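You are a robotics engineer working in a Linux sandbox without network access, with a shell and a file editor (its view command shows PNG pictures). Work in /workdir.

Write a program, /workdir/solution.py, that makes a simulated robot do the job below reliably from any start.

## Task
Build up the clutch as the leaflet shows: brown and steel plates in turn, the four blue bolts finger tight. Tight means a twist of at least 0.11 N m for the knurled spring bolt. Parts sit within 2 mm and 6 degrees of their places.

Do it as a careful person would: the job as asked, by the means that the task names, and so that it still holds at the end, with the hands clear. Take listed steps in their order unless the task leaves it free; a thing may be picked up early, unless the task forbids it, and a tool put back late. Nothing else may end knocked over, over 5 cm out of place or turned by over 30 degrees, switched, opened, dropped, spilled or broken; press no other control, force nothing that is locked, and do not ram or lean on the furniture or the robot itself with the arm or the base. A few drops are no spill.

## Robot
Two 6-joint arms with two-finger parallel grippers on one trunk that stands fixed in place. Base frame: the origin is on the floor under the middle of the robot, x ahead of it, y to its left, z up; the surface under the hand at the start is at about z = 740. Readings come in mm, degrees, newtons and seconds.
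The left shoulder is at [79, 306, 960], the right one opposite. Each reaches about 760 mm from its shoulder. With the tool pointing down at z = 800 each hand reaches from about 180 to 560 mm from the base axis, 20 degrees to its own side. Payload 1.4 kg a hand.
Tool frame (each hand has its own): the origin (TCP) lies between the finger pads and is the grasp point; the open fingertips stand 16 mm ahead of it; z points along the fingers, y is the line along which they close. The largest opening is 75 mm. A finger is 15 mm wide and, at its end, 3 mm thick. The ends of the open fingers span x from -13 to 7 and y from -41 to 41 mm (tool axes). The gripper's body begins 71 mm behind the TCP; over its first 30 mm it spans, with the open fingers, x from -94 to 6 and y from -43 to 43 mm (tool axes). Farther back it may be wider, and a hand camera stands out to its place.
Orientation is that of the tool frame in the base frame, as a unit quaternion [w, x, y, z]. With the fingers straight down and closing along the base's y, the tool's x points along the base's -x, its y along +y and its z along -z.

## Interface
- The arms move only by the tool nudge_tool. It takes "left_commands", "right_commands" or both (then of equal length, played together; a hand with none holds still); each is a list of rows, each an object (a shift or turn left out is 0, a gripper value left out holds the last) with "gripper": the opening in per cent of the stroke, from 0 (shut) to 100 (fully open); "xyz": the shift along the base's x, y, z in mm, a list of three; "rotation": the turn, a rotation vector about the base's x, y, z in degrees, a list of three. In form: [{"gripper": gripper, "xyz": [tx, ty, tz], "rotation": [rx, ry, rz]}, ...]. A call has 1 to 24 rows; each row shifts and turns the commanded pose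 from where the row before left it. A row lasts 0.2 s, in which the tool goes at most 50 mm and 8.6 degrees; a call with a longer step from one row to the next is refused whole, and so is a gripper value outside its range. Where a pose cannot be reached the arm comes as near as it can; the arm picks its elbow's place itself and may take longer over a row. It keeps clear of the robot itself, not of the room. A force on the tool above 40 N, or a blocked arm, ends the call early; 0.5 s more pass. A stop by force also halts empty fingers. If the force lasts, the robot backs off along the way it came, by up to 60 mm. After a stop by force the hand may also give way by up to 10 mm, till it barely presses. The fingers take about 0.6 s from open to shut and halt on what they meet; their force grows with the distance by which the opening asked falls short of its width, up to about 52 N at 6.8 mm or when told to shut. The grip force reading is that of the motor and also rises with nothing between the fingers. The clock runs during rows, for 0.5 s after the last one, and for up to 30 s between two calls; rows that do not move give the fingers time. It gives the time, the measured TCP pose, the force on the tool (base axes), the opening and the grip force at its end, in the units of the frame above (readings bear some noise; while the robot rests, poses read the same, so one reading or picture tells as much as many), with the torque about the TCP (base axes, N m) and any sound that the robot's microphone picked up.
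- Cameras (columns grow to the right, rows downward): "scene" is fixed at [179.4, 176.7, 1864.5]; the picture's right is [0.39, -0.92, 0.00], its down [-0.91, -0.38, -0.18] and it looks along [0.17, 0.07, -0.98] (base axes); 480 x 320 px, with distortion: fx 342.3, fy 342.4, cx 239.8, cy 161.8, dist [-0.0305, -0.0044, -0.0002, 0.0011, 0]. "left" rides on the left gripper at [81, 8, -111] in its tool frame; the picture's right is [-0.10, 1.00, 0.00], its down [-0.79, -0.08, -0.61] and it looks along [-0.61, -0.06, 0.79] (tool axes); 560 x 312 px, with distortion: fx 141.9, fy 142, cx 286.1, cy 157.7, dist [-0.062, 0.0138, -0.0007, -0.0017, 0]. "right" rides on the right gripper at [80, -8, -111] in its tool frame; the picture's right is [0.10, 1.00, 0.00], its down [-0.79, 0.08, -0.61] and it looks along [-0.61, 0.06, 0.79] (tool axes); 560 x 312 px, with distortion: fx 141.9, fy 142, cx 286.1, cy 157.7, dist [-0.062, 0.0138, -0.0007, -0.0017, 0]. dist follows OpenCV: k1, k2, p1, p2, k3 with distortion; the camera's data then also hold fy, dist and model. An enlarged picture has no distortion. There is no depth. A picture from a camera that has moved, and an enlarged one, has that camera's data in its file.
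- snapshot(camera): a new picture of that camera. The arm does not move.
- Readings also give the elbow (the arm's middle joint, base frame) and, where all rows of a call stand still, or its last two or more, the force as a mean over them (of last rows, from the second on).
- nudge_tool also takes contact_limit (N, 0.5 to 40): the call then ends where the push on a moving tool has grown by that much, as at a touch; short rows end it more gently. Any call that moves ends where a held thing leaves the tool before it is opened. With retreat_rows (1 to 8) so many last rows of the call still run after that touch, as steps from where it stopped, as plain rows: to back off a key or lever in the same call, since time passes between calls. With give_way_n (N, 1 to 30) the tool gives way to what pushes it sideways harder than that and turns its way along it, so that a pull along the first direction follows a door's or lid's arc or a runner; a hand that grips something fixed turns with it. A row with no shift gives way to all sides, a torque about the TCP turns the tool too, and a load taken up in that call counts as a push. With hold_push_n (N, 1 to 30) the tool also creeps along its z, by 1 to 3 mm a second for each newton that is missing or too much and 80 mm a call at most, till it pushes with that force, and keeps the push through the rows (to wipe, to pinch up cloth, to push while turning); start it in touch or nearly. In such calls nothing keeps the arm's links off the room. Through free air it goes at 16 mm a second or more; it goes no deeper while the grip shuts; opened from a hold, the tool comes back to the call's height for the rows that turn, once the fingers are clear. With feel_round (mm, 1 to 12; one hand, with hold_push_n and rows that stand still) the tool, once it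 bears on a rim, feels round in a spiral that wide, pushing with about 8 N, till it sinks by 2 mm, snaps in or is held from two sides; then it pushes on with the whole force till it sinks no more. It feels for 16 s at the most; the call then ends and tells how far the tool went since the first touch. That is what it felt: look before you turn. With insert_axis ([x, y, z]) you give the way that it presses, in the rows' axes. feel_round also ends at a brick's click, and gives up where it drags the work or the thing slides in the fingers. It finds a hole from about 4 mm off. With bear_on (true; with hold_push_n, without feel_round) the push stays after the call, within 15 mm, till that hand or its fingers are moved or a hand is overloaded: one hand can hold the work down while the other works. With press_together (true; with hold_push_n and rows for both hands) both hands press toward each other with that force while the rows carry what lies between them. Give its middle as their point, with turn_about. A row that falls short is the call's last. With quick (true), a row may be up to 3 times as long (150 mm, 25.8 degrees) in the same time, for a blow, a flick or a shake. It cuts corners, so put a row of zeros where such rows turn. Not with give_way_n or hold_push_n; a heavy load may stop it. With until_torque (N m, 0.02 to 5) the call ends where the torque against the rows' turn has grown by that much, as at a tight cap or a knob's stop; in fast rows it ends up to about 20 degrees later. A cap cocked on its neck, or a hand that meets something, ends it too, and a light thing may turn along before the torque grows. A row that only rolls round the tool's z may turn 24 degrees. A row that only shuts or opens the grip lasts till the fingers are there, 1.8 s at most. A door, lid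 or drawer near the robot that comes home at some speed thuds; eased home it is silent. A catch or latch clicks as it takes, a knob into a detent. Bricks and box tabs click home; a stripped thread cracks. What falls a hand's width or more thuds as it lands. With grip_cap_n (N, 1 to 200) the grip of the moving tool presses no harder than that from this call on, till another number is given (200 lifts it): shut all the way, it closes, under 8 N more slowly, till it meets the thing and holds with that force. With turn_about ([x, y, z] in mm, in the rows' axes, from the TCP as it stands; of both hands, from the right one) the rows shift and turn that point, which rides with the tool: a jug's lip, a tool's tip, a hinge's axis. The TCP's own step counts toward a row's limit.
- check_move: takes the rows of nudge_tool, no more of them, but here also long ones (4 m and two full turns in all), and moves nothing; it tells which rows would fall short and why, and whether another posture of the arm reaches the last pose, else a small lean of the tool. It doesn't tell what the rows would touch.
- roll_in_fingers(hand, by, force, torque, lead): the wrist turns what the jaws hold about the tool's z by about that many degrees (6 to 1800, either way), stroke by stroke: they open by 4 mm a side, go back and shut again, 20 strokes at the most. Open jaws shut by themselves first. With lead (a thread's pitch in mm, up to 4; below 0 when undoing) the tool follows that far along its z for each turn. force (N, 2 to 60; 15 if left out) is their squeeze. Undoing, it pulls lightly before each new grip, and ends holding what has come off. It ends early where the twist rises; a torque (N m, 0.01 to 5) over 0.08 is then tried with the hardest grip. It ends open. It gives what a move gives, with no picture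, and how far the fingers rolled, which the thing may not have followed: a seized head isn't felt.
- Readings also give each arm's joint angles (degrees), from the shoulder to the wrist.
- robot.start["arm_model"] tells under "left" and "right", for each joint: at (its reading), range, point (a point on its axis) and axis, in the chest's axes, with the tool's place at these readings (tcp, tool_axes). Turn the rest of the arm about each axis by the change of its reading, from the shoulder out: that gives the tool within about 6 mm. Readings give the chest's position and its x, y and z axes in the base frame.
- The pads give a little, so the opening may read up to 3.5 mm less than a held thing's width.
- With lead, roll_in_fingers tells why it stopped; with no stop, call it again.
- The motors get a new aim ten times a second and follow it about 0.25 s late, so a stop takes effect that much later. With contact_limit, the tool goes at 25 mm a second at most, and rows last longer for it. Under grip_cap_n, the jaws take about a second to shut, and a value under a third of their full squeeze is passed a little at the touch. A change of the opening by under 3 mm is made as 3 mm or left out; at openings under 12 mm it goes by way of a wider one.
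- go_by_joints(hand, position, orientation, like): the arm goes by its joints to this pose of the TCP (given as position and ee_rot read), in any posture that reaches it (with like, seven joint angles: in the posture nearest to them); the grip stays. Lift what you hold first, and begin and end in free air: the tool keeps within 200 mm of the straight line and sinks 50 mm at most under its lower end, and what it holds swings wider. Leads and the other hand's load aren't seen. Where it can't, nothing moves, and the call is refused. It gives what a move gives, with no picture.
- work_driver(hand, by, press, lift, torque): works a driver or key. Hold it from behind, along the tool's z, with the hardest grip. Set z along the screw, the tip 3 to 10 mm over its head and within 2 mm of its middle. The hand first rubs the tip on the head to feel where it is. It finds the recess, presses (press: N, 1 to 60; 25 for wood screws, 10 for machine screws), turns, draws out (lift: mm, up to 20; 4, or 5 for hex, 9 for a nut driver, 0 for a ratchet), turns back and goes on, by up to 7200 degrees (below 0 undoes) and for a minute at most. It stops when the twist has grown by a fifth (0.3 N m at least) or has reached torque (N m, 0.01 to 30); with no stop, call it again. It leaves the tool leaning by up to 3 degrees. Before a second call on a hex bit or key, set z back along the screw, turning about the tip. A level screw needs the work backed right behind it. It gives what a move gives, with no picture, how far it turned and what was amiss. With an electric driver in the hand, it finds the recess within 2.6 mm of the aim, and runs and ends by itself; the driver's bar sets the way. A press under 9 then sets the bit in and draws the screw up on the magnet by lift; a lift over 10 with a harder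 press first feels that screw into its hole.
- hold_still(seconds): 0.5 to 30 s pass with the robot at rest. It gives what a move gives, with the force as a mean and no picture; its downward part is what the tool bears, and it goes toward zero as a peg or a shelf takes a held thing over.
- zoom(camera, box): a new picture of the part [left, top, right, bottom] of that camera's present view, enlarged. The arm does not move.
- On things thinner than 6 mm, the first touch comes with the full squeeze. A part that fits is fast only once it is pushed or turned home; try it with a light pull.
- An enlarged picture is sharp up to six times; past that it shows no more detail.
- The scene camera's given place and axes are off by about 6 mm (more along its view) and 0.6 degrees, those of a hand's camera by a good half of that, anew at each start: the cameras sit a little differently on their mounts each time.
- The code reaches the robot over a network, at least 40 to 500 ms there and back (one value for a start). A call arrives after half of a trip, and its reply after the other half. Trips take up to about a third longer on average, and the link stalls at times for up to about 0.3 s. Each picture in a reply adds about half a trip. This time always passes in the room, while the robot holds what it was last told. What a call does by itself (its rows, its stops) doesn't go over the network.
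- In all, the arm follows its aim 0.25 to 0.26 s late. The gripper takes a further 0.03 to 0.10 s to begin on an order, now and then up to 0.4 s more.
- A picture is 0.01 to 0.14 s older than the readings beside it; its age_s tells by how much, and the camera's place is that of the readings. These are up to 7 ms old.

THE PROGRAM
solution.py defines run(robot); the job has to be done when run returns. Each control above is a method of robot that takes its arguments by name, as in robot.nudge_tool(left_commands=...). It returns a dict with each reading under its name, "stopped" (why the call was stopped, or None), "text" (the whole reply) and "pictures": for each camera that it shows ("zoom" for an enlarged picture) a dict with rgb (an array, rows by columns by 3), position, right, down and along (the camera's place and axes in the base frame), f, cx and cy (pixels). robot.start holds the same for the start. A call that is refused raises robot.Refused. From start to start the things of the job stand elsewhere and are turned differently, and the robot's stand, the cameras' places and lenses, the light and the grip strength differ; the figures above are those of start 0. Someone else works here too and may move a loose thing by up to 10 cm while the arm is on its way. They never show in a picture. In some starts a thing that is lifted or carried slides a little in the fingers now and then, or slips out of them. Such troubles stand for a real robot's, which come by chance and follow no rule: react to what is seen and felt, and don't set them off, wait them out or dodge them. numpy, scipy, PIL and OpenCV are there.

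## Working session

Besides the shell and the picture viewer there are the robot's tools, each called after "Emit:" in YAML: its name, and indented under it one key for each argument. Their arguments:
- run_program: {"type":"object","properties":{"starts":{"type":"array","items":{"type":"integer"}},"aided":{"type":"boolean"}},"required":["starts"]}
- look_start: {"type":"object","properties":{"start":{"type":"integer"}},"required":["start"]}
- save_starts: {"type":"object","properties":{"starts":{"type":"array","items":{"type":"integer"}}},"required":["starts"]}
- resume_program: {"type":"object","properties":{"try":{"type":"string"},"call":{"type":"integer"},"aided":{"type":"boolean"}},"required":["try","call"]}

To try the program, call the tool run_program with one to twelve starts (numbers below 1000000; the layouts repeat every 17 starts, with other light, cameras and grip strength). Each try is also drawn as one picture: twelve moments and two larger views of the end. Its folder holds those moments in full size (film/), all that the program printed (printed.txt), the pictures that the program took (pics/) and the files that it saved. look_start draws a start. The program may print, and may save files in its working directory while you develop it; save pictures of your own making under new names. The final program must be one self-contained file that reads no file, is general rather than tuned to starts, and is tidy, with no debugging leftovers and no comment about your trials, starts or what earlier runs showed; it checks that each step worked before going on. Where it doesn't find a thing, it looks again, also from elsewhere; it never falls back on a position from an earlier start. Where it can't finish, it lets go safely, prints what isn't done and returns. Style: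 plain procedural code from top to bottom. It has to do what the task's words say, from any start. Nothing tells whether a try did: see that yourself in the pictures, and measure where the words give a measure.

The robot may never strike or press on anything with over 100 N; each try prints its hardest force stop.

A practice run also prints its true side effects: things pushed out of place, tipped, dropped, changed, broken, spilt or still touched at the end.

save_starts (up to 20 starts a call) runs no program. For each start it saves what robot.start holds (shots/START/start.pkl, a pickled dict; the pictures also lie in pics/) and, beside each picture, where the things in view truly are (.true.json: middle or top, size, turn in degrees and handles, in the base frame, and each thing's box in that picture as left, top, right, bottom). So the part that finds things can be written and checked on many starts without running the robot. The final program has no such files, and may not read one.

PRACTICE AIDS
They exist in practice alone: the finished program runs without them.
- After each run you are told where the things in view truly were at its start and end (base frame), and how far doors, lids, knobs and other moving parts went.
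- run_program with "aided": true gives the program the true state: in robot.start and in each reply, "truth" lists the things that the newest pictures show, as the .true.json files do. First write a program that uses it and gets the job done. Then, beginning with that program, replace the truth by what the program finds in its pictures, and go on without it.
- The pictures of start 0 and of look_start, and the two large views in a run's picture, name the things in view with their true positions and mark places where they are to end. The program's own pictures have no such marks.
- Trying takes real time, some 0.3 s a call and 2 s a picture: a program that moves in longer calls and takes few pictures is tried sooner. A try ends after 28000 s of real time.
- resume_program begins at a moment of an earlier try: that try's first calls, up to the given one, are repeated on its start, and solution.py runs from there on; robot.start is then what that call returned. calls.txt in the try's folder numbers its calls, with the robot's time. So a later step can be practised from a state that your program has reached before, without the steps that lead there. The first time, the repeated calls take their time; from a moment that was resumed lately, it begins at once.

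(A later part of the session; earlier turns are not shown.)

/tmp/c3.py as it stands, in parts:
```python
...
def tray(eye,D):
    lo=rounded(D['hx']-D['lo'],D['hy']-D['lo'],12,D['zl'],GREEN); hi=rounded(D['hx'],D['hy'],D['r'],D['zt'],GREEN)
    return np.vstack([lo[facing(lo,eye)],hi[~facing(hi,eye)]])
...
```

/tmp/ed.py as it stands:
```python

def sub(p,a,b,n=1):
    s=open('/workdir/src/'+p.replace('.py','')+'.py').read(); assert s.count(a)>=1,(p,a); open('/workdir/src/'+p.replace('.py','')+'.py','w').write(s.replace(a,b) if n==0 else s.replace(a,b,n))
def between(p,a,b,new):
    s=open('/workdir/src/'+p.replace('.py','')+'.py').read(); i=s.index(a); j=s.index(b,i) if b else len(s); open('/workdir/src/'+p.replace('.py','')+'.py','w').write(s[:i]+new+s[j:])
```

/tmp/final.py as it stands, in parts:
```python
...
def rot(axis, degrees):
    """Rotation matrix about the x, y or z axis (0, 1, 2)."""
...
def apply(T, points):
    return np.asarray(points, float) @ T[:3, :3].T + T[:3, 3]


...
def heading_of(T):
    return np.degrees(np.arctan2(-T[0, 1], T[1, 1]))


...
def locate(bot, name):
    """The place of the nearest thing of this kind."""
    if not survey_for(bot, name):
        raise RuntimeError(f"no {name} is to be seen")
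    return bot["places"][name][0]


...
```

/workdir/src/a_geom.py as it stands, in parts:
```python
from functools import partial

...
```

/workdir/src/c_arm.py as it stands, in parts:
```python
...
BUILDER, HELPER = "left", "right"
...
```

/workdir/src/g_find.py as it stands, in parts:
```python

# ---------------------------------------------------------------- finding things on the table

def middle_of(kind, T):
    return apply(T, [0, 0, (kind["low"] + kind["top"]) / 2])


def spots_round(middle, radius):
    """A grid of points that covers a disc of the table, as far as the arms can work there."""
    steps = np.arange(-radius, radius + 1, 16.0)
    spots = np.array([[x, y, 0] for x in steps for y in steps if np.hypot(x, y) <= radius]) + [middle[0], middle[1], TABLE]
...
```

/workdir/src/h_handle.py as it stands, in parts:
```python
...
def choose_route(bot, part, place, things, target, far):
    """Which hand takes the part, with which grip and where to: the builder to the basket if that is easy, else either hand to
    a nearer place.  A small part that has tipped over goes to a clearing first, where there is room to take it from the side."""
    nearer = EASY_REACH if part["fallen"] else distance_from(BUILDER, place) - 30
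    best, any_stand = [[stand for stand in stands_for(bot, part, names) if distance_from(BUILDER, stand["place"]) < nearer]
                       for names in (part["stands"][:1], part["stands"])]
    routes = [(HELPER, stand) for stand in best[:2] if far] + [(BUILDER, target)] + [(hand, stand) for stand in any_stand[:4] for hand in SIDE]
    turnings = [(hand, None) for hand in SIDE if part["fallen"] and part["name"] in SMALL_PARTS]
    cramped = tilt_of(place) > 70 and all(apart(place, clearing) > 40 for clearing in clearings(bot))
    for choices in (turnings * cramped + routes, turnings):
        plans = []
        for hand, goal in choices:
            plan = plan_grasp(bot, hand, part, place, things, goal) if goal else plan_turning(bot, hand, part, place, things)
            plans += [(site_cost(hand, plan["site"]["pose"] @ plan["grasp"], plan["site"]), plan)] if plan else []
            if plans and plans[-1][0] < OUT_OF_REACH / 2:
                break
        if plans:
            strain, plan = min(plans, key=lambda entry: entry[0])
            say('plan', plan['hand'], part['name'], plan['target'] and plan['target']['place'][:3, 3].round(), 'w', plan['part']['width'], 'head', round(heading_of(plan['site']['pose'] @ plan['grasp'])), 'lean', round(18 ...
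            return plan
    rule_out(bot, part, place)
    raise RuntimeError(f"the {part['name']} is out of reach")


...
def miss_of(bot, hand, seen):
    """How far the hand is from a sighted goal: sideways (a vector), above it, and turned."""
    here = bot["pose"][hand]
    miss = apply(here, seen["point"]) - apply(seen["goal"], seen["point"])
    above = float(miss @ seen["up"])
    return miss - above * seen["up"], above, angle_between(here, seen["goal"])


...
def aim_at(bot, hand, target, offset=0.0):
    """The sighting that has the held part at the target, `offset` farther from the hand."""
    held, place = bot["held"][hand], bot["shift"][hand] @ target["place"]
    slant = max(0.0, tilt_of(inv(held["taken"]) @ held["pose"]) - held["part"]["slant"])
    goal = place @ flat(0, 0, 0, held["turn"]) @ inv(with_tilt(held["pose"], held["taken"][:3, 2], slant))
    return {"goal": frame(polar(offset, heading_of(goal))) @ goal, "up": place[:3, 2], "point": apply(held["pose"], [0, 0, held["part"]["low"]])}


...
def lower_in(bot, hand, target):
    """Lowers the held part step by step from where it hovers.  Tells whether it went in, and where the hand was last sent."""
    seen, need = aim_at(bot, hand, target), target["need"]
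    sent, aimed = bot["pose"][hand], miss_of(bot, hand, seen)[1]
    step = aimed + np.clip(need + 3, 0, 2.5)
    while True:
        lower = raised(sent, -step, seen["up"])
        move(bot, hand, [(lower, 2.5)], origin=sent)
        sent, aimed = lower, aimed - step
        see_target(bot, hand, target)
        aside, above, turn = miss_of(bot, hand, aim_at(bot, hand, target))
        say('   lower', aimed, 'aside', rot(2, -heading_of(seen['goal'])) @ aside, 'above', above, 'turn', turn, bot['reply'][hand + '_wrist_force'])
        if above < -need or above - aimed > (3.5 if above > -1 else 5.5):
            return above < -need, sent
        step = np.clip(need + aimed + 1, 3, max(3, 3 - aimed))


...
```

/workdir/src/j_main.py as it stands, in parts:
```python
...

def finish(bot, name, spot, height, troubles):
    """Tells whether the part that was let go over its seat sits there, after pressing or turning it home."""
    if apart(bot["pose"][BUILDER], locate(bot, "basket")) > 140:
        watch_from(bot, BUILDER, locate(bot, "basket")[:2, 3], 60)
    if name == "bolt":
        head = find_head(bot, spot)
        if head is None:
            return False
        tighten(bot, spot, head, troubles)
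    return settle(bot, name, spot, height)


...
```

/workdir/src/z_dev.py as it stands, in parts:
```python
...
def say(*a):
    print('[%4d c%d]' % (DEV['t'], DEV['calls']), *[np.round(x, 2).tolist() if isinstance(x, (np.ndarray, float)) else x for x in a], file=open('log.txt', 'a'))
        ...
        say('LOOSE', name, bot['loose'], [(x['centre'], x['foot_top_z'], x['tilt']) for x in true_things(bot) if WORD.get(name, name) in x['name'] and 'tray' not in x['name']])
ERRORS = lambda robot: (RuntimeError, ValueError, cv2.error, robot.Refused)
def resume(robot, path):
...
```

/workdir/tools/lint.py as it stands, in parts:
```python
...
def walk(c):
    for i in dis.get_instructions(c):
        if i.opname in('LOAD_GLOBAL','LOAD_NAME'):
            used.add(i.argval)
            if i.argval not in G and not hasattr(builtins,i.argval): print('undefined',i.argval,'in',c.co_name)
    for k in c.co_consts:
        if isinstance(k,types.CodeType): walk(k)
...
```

```bash
cd /workdir && cut -c1-170 runs/037_start354/log.txt | tail -32; awk 'length>130 {print NR": "$0}' /tmp/final.py
```

```text
[ 545 c390] plan right pressure plate [349.0, -203.0, 751.0] w 23.8 head -42 lean 21 20 cost 28 51
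[ 558 c394]   find right {'pressure': (1, [0.97, 0.95])}
[ 558 c394] found pressure plate [-4.42, -3.15, -1.95, -0.92, 0.72, -89.93] 1.05 1 False
[ 558 c394] plan right pressure plate [349.0, -203.0, 751.0] w 23.8 head -41 lean 21 20 cost 29 52
[ 564 c396]    part 0.98 [-0.53, -0.71, 0.32, 0.06, -0.21, -0.03]
[ 564 c396]    steer 0.0 aside [-1.2, 0.87, -0.0] above 15.86 turn 0.52 pressed 0.0
[ 566 c398]    part 0.98 [-1.45, -0.0, -0.67, 0.05, -0.03, 0.02]
[ 566 c398]    steer 0.0 aside [1.84, 0.91, 0.06] above 2.34 turn 0.27 pressed 2.05
[ 569 c400]    part 0.98 [0.22, 0.14, 0.02, 0.07, -0.03, 0.02]
[ 569 c400]    steer 0.0 aside [1.33, 0.15, 0.03] above 3.84 turn 0.16 pressed 3.9
[ 572 c402]    part 0.97 [-0.05, -0.82, 0.13, 0.02, -0.07, -0.02]
[ 572 c402]    steer 0.0 aside [-0.87, 0.53, -0.0] above -2.27 turn 0.19 pressed 0.0
[ 574 c404]    part 0.98 [0.01, 0.35, -0.13, 0.02, -0.03, 0.01]
[ 574 c404]    steer 0.0 aside [0.21, 0.81, 0.03] above 0.53 turn 0.22 pressed 0.0
[ 576 c405] grip 23.0 59.9 [-0.45, -0.69, -0.54, -0.1, -0.18, 0.06]
[ 579 c406] bring right pressure plate 0 3.11 [17.73, 13.82, 137.53, 6.39, 88.22, -2.66]
[ 583 c408]    green tray 0.89 ([4.45, 5.38, 2.98, -0.03, 0.21, 0.12], np.float64(1.0))
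[ 583 c409]    held 0.86 [0.01, 0.16, 0.63, 0.21, -0.21, -0.12] 23.0
[ 586 c411]    green tray 0.85 
[ 589 c413]    sink [0.4, -1.5, 0.0] [-1.9, 0.5, 0.4]
[ 591 c414]    sink [0.5, -1.3, 1.8] [-0.9, 0.4, 0.5]
[ 592 c415]    sink [-0.3, -1.5, 0.9] [-0.1, -0.5, 0.2]
[ 593 c416]    sink [-0.1, -1.2, 1.0] [-0.1, -0.2, -0.8]
[ 594 c417]    sink [-0.2, -0.9, 2.2] [-2.1, -1.2, 7.6]
[ 598 c420] SET [([356.0, -203.0, 768.0], [751.0, 785.0], 0)]
293:     for (u, v), (nx, ny), colour in zip(np.round(pixels[chosen]).astype(int), normals[chosen].tolist(), map(tuple, edges[chosen, 6:])):
390: RIM_HALF = np.vstack([line([65.6, 1, RIM_TOP], [64.11, 14.1, RIM_TOP], LIGHT), line([63.85, 15.09, RIM_TOP], [61.9, 14.65, RIM_TOP], LIGHT, 0.65),
404:                         line([43.4, -3.13, 2], [45.2, -3.13, 2], LIGHT, 0.6), line([45.2, 3.13, 2], [43.4, 3.13, 2], LIGHT, 0.6)]), 12)])
423:     edges = np.vstack([BASKET_RIM, BASKET_HUB] + [post_top(eye, centre) for centre in POSTS] + [placed(shape, T, eye) for shape, T in tops])
448:     return np.vstack([arc(3.12, 36, LIGHT, step=0.5), flanks(4.0, 1.5, 34, ANY, eye, step=0.7), near_arc(4.0, 0.9, ANY, eye, step=0.4)])
452:     return np.vstack([arc(3.12, 36, LIGHT, step=0.5), flanks(4.0, 16, 34, NOT_GREEN, eye, step=0.7), near_arc(7.71, 13.6, LIGHT, eye),
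457:     flange = np.vstack([far_arc(12.77, 8.91, against, eye), near_arc(12.77, 6.34, against, eye, half=85), near_arc(12.57, 8.91, LIGHT, eye, half=60)])
459:     return np.vstack([flange[~behind_tube(flange[:, :3], eye, 6.8, 9, 21.5)], foot[~behind_tube(foot[:, :3], eye, 13.6, 6.4, 9.2)],
476:     return np.vstack([far_arc(12.77, top + 0.1, WARM, eye), near_arc(12.77, top - 0.2, WARM, eye, half=85), near_arc(6.45, top, -WARM, eye, half=85)])
529:     """The outline of a part made of coaxial cylinders, seen from any side.  Edges in front of the part itself take any contrast."""
548:         side = np.vstack([line([a, 12.8 - b, 0], [a, b - 12.8, 0], colour, 2.0), arc(12.8, 0, colour, (a - 12.8, b - 12.8), 0, 90, 2.0)])
574:     one = np.vstack([line((6.3, y + 0.8, 16), (6.3, y + 1.6, 16), LIGHT, 0.12), line((6.92, y + 2.56, 14.5), (6.46, y + 5.4, 0), LIGHT, 0.9),
575:                      line((6.85, y + 7.34, -12), (7.06, y + 13.84, -28), LIGHT, 1.0), line((-27.3, y, -14), (-18.5, y, 0), LIGHT, 1.4)])
598:             "radius": max(solid[2] for solid in solids), "low": min(solid[3] for solid in solids), "top": max(solid[4] for solid in solids),
617:     part_of("push rod", standing_rod_shape, [(0, 4, 0, 36)], 4.0, 8.0, 20.0, 28.0, NUT_TOP, 4.0, loose=0.3, extra=3.0, bare=rod_shape),
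618:     part_of("pusher", standing_pusher_shape, [(0, 8.4, 0, 6.3), (0, 12.8, 6.3, 8.9), (0, 5.7, 8.9, 21)], 4.0, 11.5, 11.5, 16.0, 42.0, 2.5,
624:     part_of("pressure plate", red_shape, [(0, 58, 12, 20), (0, 38, 0, 12), (0, 12, 20, 33.8)], 4.0, 23.8, 23.0, 28.5, POST_TOP, 25.0,
641: STEPS += [("pressure plate", MIDDLE, 35.0)] + [("spring", post, 37.0) for post in CROSSWISE] + [("bolt", post, BOLT_TIGHT) for post in CROSSWISE]
674:     bot = {"robot": robot, "lens": pictures, "pose": {"scene": camera_pose(pictures["scene"])}, "opening": {}, "held": dict.fromkeys(SIDE),
676:            "last shift": {}, "mistaken": [], "vacated": [], "failed grips": [], "steps": list(STEPS), "loose": None, "first scene": None}
854:     seen = np.c_[np.clip(seen[:, :2] / np.maximum(seen[:, 2:], 20), -0.65 * size / lens["f"], 0.65 * size / lens["f"]), np.ones(len(seen))]
885:     tiles = [enlarged(bot, camera, field * size / 6, (field + 1) * size / 6) for field in fields if 0 <= field.min() <= field.max() < 6]
905:             for farther in (-0.03, 0.0, 0.03) for _, T in shifted_poses(view, edges, tool @ frame(-farther * given[:3, 3]), 50, 1)]
935:     """Poses near the spots where the picture looks like the kind in one of these attitudes over the table, each with its likeness."""
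1018:         if alone and count < wanted(bot, name) and (margin > 0 or (name == sought and margin > -0.2 and not count and not ruled_out)):
1057:         shape, points = near_tray_shape, apply(guess, [[x * (70 + radius), y * (110 + radius), 6] for x in (-1, 0, 1) for y in (-1, 0, 1)])
1062:     tops = [(KINDS[part]["shape"], flat(*spot, height)) for part, spot, height in built_steps(bot) if part in ("pressure plate", "bolt")]
1112:     for camera, point in [("scene", None), (BUILDER, (360, 160)), (HELPER, (450, -100)), (BUILDER, (400, 520)), (BUILDER, (550, 120))]:
1126:     for hand, aside in [(BUILDER, (0, 0)), (BUILDER, (-30, 0)), (BUILDER, (60, 130)), (BUILDER, (90, -130)), (HELPER, (90, -100)), (BUILDER, (200, 0))]:
1185:     part = {**KINDS[name], "fallen": True, "loose": 1.5, "pitch": 6.0, "gap": 12.0, "press": max(-tip, 7 - radius, 0.5), "tip": max(0.0, tip)}
1212:     misses = [np.linalg.norm(np.cross(middle_of(KINDS[name], T) - eye, ray)) for name, T in known if (name in SMALL_PARTS) == small]
1224:     points = np.vstack([outline(pose, (inner + outer) / 2, 0.2 * low + 0.8 * high, (low + high) / 2) for _, inner, outer, low, high in part["solids"]])
1246:                 for guess in [T for T in guesses if not accounted_for(bot, eye, part, back @ T) and right_colour(view, part, T)][:3]:
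1253:                     if not accounted_for(bot, eye, part, place) and right_colour(view, part, pose) and abs(tilt_of(place) - tilt) < 32:
1263:     first, now = [np.log(sample(softened(seen["image"]), project(seen, spots[:, None] + square)) + 20) for seen in (bot["first scene"], view)]
1303:     return seek_fallen(bot, name, np.array([T[:2, 3] for T in last_seen + bot["places"]["green tray"] + [locate(bot, "basket")]]), 200)
1350:     solids += [(flat(*T[:2, 3], TABLE), [((0, 0), 0, 8.5, 6, SOCKET_TOPS[name])]) for name, T in bot["vacated"] if name in SOCKET_TOPS]
1354:     return {"pose": shift @ place, "back": inv(shift), "opening": opening, "rails": False, "floor": 0.0, "screens": [], "failed": [], "hover": [],
1363:                    screens=[(shift @ T, KINDS[name]["solids"]) for name, T in things if 8 < apart(T, place) < 130 and name in SMALL_PARTS],
1369:     site = site_at(bot, hand, target["place"] @ flat(0, 0, -max(0, target["need"]) - target["extra"]), part["width"] + 3, rails=target["rails"])
1387:     return 0.5 * abs(q[5]) + abs(q[4] - 90) + 10 * max(0.0, TRUNK_FRONT - front) + 4 * max(0.0, 70 - q[2]) + 100 * max(0.0, 4 - margin)
1402:     cost += sum(more for margin, more in ((0.5, 150), (2, 40), (3.5, 20), (5, 10)) if clearance < margin or in_fingers(points, site["opening"], margin).any())
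1403:     cost += sum(120 * behind_solids(apply(inv(pose), site["marks"]), apply(inv(pose) @ T, CAMERA_LENS), solids).mean() for pose, solids in site["screens"])
1429:     return {"cost": cost, "hand": hand, "part": part, "site": sources[k], "target": target, "grasp": grasp_pose(part, heading, lean, side),
1434:     return {"place": locate(bot, "basket") @ flat(*spot, part["mouth"]), "landmark": "basket", "need": part["need"], "extra": part["extra"],
1440:     return min([name for name in ("basket", "green tray") if bot["places"][name]], key=lambda name: apart(bot["places"][name][0], place))
1455:     places = [flat(*T[:3, 3]) @ (flat(-20, 0, 0, 45) if part["name"] == "pressure plate" else np.eye(4)) for T in free_places(bot, names)]
1456:     return [{"place": T, "landmark": landmark_for(bot, T), "need": -5.0, "extra": 3.5, "tolerance": 3.5, "rails": part["offset"] > 0,
1463:     lane = [flat(*(np.min(rails, axis=0) + np.max(rails, axis=0)) / 2 - [nearer, 0], TABLE + 4) for nearer in LANE if len(rails) > 3]
1470:     costs = {(k, heading, lean): site_cost(hand, site["pose"] @ grasp_pose(FINGERTIPS, heading, lean), site) + 60 * (k >= len(LANE)) + 5 * k
1504:                 plans.append({"cost": cost + plan_laying(part, grasp[2, :3], costs, builder_costs)[0], "hand": hand, "part": gripped,
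1515:     routes = [(HELPER, stand) for stand in best[:2] if far] + [(BUILDER, target)] + [(hand, stand) for stand in any_stand[:4] for hand in SIDE]
1601:     starts = [(guess, (3,)), (guess, (9, 6))] + [(T, (9, 6)) for _, T in shifted_poses(view, visible(view, shape, guess), guess, 25)]
1627:     things += [(other, T) for other, T in noted_parts(bot) if other in SMALL_PARTS and all(apart(T, known) > 14 for known in taken)]
1628:     return part, seen, [(other, T) for other, T in things if T is not seen], level and tilt_of(seen) < (7 if part["fallen"] else 2.5)
1655:             seen, share = search(view, part["shape"], pose, resting(expected, slide, tilt, 3), radius, (0,), 0.9, expected, not tumbled)
1659:                 return {"goal": pose @ flat(0, 0, 0, -spin) @ grasp, "up": pose[:3, 2] if along_axis else up, "point": [0, 0, FINGER_END]}
1673:                          "for basket": bool(plan["target"]) and plan["target"]["guided"], "origin": bot["pose"][hand], "ways tried": 0}
1696:     if apart(bot["pose"][hand], hover) > 12 or abs(bot["opening"][hand] - opening) > 3 or angle_between(bot["pose"][hand], hover) > 25:
1714:     for landmark, wider in [(target["landmark"], 0), (target["landmark"], 35)] + [("basket", 40)] * (target["landmark"] != "basket"):
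1727:     return {"goal": frame(polar(offset, heading_of(goal))) @ goal, "up": place[:3, 2], "point": apply(held["pose"], [0, 0, held["part"]["low"]])}
1855:     stands = [stand for stand in stands_for(bot, part, part["stands"]) if min(setting_costs(bot, hand, stand).values()) < OUT_OF_REACH]
1879:     fits = [refit(view, part["bare"], seat @ flat(0, 0, 0, yaw), (0.7, 0.7, 1, 1, 1, 2), first=(5, 4)) for yaw in ((0,) if part["period"] else part["yaws"])]
1893:     fits = [refit(view, part["bare"], T, (2, 2, 4, 5, 5, 3), first=(9, 6, 5)) for _, T in sorted(found, key=lambda pair: -pair[0])[:12]]
1912:             options += [(cost + lean + 40 * lower, lean, turn, tuple(point)) for turn, cost in turn_costs(hand, site, grasp_pose(tips, 0, lean), 15).items()]
1963:     pose, share = max([refit(view, bolt_shape, axis @ flat(0, 0, guess), (0.25, 0.25, 3, 0.3, 0.3, 1), first=(6, 5)) for guess in guesses],
2011:     """Swings the empty hand over the bolt.  Gives where it has to be sent for each pose of the stroke, and where it is sent now."""
2030:     """The torque with which the bolt bears against the hand, with the joints' friction in it.  `hold` is its axis in the tool frame."""
2037:     """Grips the bolt and turns the hand through the poses.  The fingers may slide round the head.  Gives where the hand is sent now."""
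2152:             elif bot["loose"] is not None and np.linalg.norm((bot["loose"] - apply(locate(bot, "basket"), [*spot, 0]))[:2]) < 30 and finish(bot, name, spot, height, troubles):
2183:         bot["solids"] += [(spot, inner, outer, low + height, high + height) for _, inner, outer, low, high in KINDS[name]["solids"]]
```

```bash
cd /workdir && cp -r src old/src_C0 && python3 - <<'E'
exec(open('/tmp/ed.py').read())
sub('a_geom','from functools import partial','''"""Builds up the clutch: seven plates, push rod, pusher, needle bearing, washer, pressure plate, four springs, four bolts.

Things are found by fitting their outlines to enlarged pictures.  The left hand (the builder) sets each part and steers
by its own camera, as the arm's readings are off by millimetres; the right hand (the helper) brings nearer what lies too
far away.  A step is done when a picture shows the part on its seat, and for a bolt when the wrist has twice felt it
tight.  After a slip or a stop the part is looked for and the step is taken up again.
"""
from functools import partial''')
sub('h_handle','strain, plan = min(plans, key=lambda entry: entry[0])','plan = min(plans, key=lambda entry: entry[0])[1]')
sub('h_handle',"'cost', round(strain), round(plan['cost']))","'cost', round(plan['cost']))")
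sub('h_handle','''        aside, above, turn = miss_of(bot, hand, aim_at(bot, hand, target))
        say('   lower', aimed, 'aside', rot(2, -heading_of(seen['goal'])) @ aside, 'above', above, 'turn', turn, bot''','''        above = miss_of(bot, hand, aim_at(bot, hand, target))[1]
        say('   lower', aimed, 'aside', rot(2, -heading_of(seen['goal'])) @ miss_of(bot, hand, aim_at(bot, hand, target))[0], 'above', above, bot''')
sub('j_main','''            elif bot["loose"] is not None and np.linalg.norm((bot["loose"] - apply(locate(bot, "basket"), [*spot, 0]))[:2]) < 30 and finish(bot, name, spot, height, troubles):''',
'''            elif let_go_over(bot, spot) and finish(bot, name, spot, height, troubles):''')
sub('j_main','def finish(bot,','''def let_go_over(bot, spot):
    """Whether the part in work has left the fingers over this spot of the basket."""
    return bot["loose"] is not None and np.linalg.norm((bot["loose"] - apply(locate(bot, "basket"), [*spot, 0]))[:2]) < 30


def finish(bot,''')
sub('j_main','(RuntimeError, ValueError, cv2.error, robot.Refused)','(RuntimeError, ValueError, LookupError, cv2.error, robot.Refused)')
sub('g_find','''    for camera, point in [("scene", None), (BUILDER, (360, 160)), (HELPER, (450, -100)), (BUILDER, (400, 520)), (BUILDER, (550, 120))]:''','''    for camera, point in [("scene", None)] + TABLE_LOOKOUTS:''')
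sub('g_find','''    for hand, aside in [(BUILDER, (0, 0)), (BUILDER, (-30, 0)), (BUILDER, (60, 130)), (BUILDER, (90, -130)), (HELPER, (90, -100)), (BUILDER, (200, 0))]:''','''    for hand, aside in TRAY_LOOKOUTS:''')
sub('g_find','''finding things on the table

''','''finding things on the table
# A lookout is a hand and the point over which it holds its camera: spread over the table, or round the green tray.

TABLE_LOOKOUTS = [(BUILDER, (360, 160)), (HELPER, (450, -100)), (BUILDER, (400, 520)), (BUILDER, (550, 120))]
TRAY_LOOKOUTS = [(BUILDER, (0, 0)), (BUILDER, (-30, 0)), (BUILDER, (60, 130)), (BUILDER, (90, -130)),
                 (HELPER, (90, -100)), (BUILDER, (200, 0))]


''')
E
cat > tools/wrap.py <<'E'
"""wraps over-long lines of a python file without changing its AST (apart from docstring whitespace)"""
import sys,ast,io,tokenize,textwrap,re
LIMIT=120
def statements(text):
    start=None
    for t in tokenize.generate_tokens(io.StringIO(text).readline):
        if t.type in (tokenize.NL,tokenize.COMMENT,tokenize.INDENT,tokenize.DEDENT,tokenize.ENDMARKER): continue
        if start is None: start=t.start[0]
        if t.type==tokenize.NEWLINE: yield start,t.end[0]; start=None
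def breaks(text):
    """(row, col, depth, rank, indent) of the places before which a line may be broken"""
    stack,prev,out,infs,comp=[],None,[],0,[]
    pad=len(text)-len(text.lstrip())
    for t in tokenize.generate_tokens(io.StringIO('if 1:\n'+text if pad else '\n'+text).readline):
        if t.start[0]==1 or t.type in (tokenize.NL,tokenize.NEWLINE,tokenize.INDENT,tokenize.DEDENT,tokenize.ENDMARKER): continue
        if not infs and prev is not None and prev.end[0]==t.start[0] and prev.end[1]<t.start[1]:
            rank=None
            if t.string=='for': rank=0
            elif prev.string==',' and not (stack and stack[-1][2]): rank=0
            elif t.string in('if','else'): rank=1 if stack and stack[-1][1] else 2
            elif t.string=='or': rank=3
            elif t.string=='and': rank=4
            elif t.string in '+-&|' and t.type==tokenize.OP and prev.string not in (',','*','@','=','==','<','>',':','return','else','if','in'): rank=5
            if rank is not None and stack: out.append((t.start[0]-2,t.start[1],len(stack),rank,stack[-1][0]))
        if t.type==tokenize.FSTRING_START: infs+=1
        elif t.type==tokenize.FSTRING_END: infs-=1
        elif not infs:
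            if t.type==tokenize.OP and t.string in '([{': stack.append([t.end[1],False,False])
            elif t.type==tokenize.OP and t.string in ')]}': stack.pop()
            elif stack and t.string in('for','lambda'): stack[-1][1]|=t.string=='for'; stack[-1][2]=True
            elif stack and t.string in('in',':'): stack[-1][2]=False
        prev=t
    return out
def reflow(lines):
    lines=[lines[0]+''.join(('' if a.rstrip()[-1] in '([{' else ' ')+b.strip() for a,b in zip(lines,lines[1:]))]
    while True:
        row=next((i for i,l in enumerate(lines) if len(l)>LIMIT),None)
        if row is None: return lines
        l=lines[row]; first=len(l)-len(l.lstrip())
        c=[(2.5*d+0.45*r+max(0,ind-45)/9+(LIMIT-col)/45+2*(ind+len(l)-col>LIMIT and ind>55)+0.8*(len(l)-col<12),col,ind) for rw,col,d,r,ind in breaks('\n'.join(lines)+'\n') if rw==row and first<col<=LIMIT+1 and col>ind+3]
        if not c: return None
        _,col,ind=min(c); lines[row:row+1]=[l[:col].rstrip(),' '*ind+l[col:]]
def wrap(text,name):
    L=text.split('\n')
    for a,b in reversed(list(statements(text))):
        part=L[a-1:b]
        if max(map(len,part))<=LIMIT or re.match(r'\s*(say|draw)\(',part[0]): continue
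        if part[0].lstrip().startswith('"""'):
            if a>1:
                pad=part[0][:len(part[0])-len(part[0].lstrip())]
                L[a-1:b]=textwrap.wrap(' '.join(p.strip() for p in part),LIMIT,initial_indent=pad,subsequent_indent=pad,break_on_hyphens=False)
            continue
        new=reflow(part)
        if new is None or max(len(l)-len(l.lstrip()) for l in new)>62: print('MANUAL',name,a,part[0].strip()[:200])
        else: L[a-1:b]=new
    return '\n'.join(L)
def dump(t):
    tree=ast.parse(t)
    for n in ast.walk(tree):
        if isinstance(n,(ast.FunctionDef,ast.Module)) and ast.get_docstring(n): n.body.pop(0)
    return ast.dump(tree)
if __name__=='__main__':
    for p in sys.argv[2:]:
        old=open(p).read(); new=wrap(old,p[-12:]); assert dump(old)==dump(new),p
        if sys.argv[1]=='w': open(p,'w').write(new)
E
python3 tools/wrap.py n src/[a-y]*_*.py; grep -nE '^#.{120,}' src/[a-y]*_*.py | cut -c1-60
```

```text
MANUAL rc/a_geom.py 67 turn = (tilt - np.degrees(np.arctan2(np.linalg.norm(across), up @ T[:3, 2]))) * across / max(1e-9, np.linalg.norm(across))
MANUAL /d_shapes.py 261 STEPS += [("pressure plate", MIDDLE, 35.0)] + [("spring", post, 37.0) for post in CROSSWISE] + [("bolt", post, BOLT_TIGHT) for post in CROSSWISE]
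MANUAL rc/g_find.py 262 bot["places"][name], bot["last shift"] = [flat(*(eye + ray * (TABLE - eye[2]) / ray[2]), yaw_of(seen))], {}
MANUAL /h_handle.py 300 starts = [(guess, (3,)), (guess, (9, 6))] + [(T, (9, 6)) for _, T in shifted_poses(view, visible(view, shape, guess), guess, 25)]
MANUAL c/ha_seat.py 25 return share > part["sure"] - doubt and abs(off[2, 3]) < 1.7 and tilt_of(off) < 2.5 and right_metal(view, part, pose)
src/d_shapes.py:207:# shape, bare, rough: its edges where it
src/d_shapes.py:208:# as it is laid out; sure: how much of i
src/d_shapes.py:209:# offset: of the grip from the axis; tip
src/d_shapes.py:211:# mouth: its height in the basket where 
src/d_shapes.py:212:# much farther it is lowered; slant: the
src/h_handle.py:5:# A target is the place where a part first
src/h_handle.py:231:# A sighting is the tool's goal as the n
```

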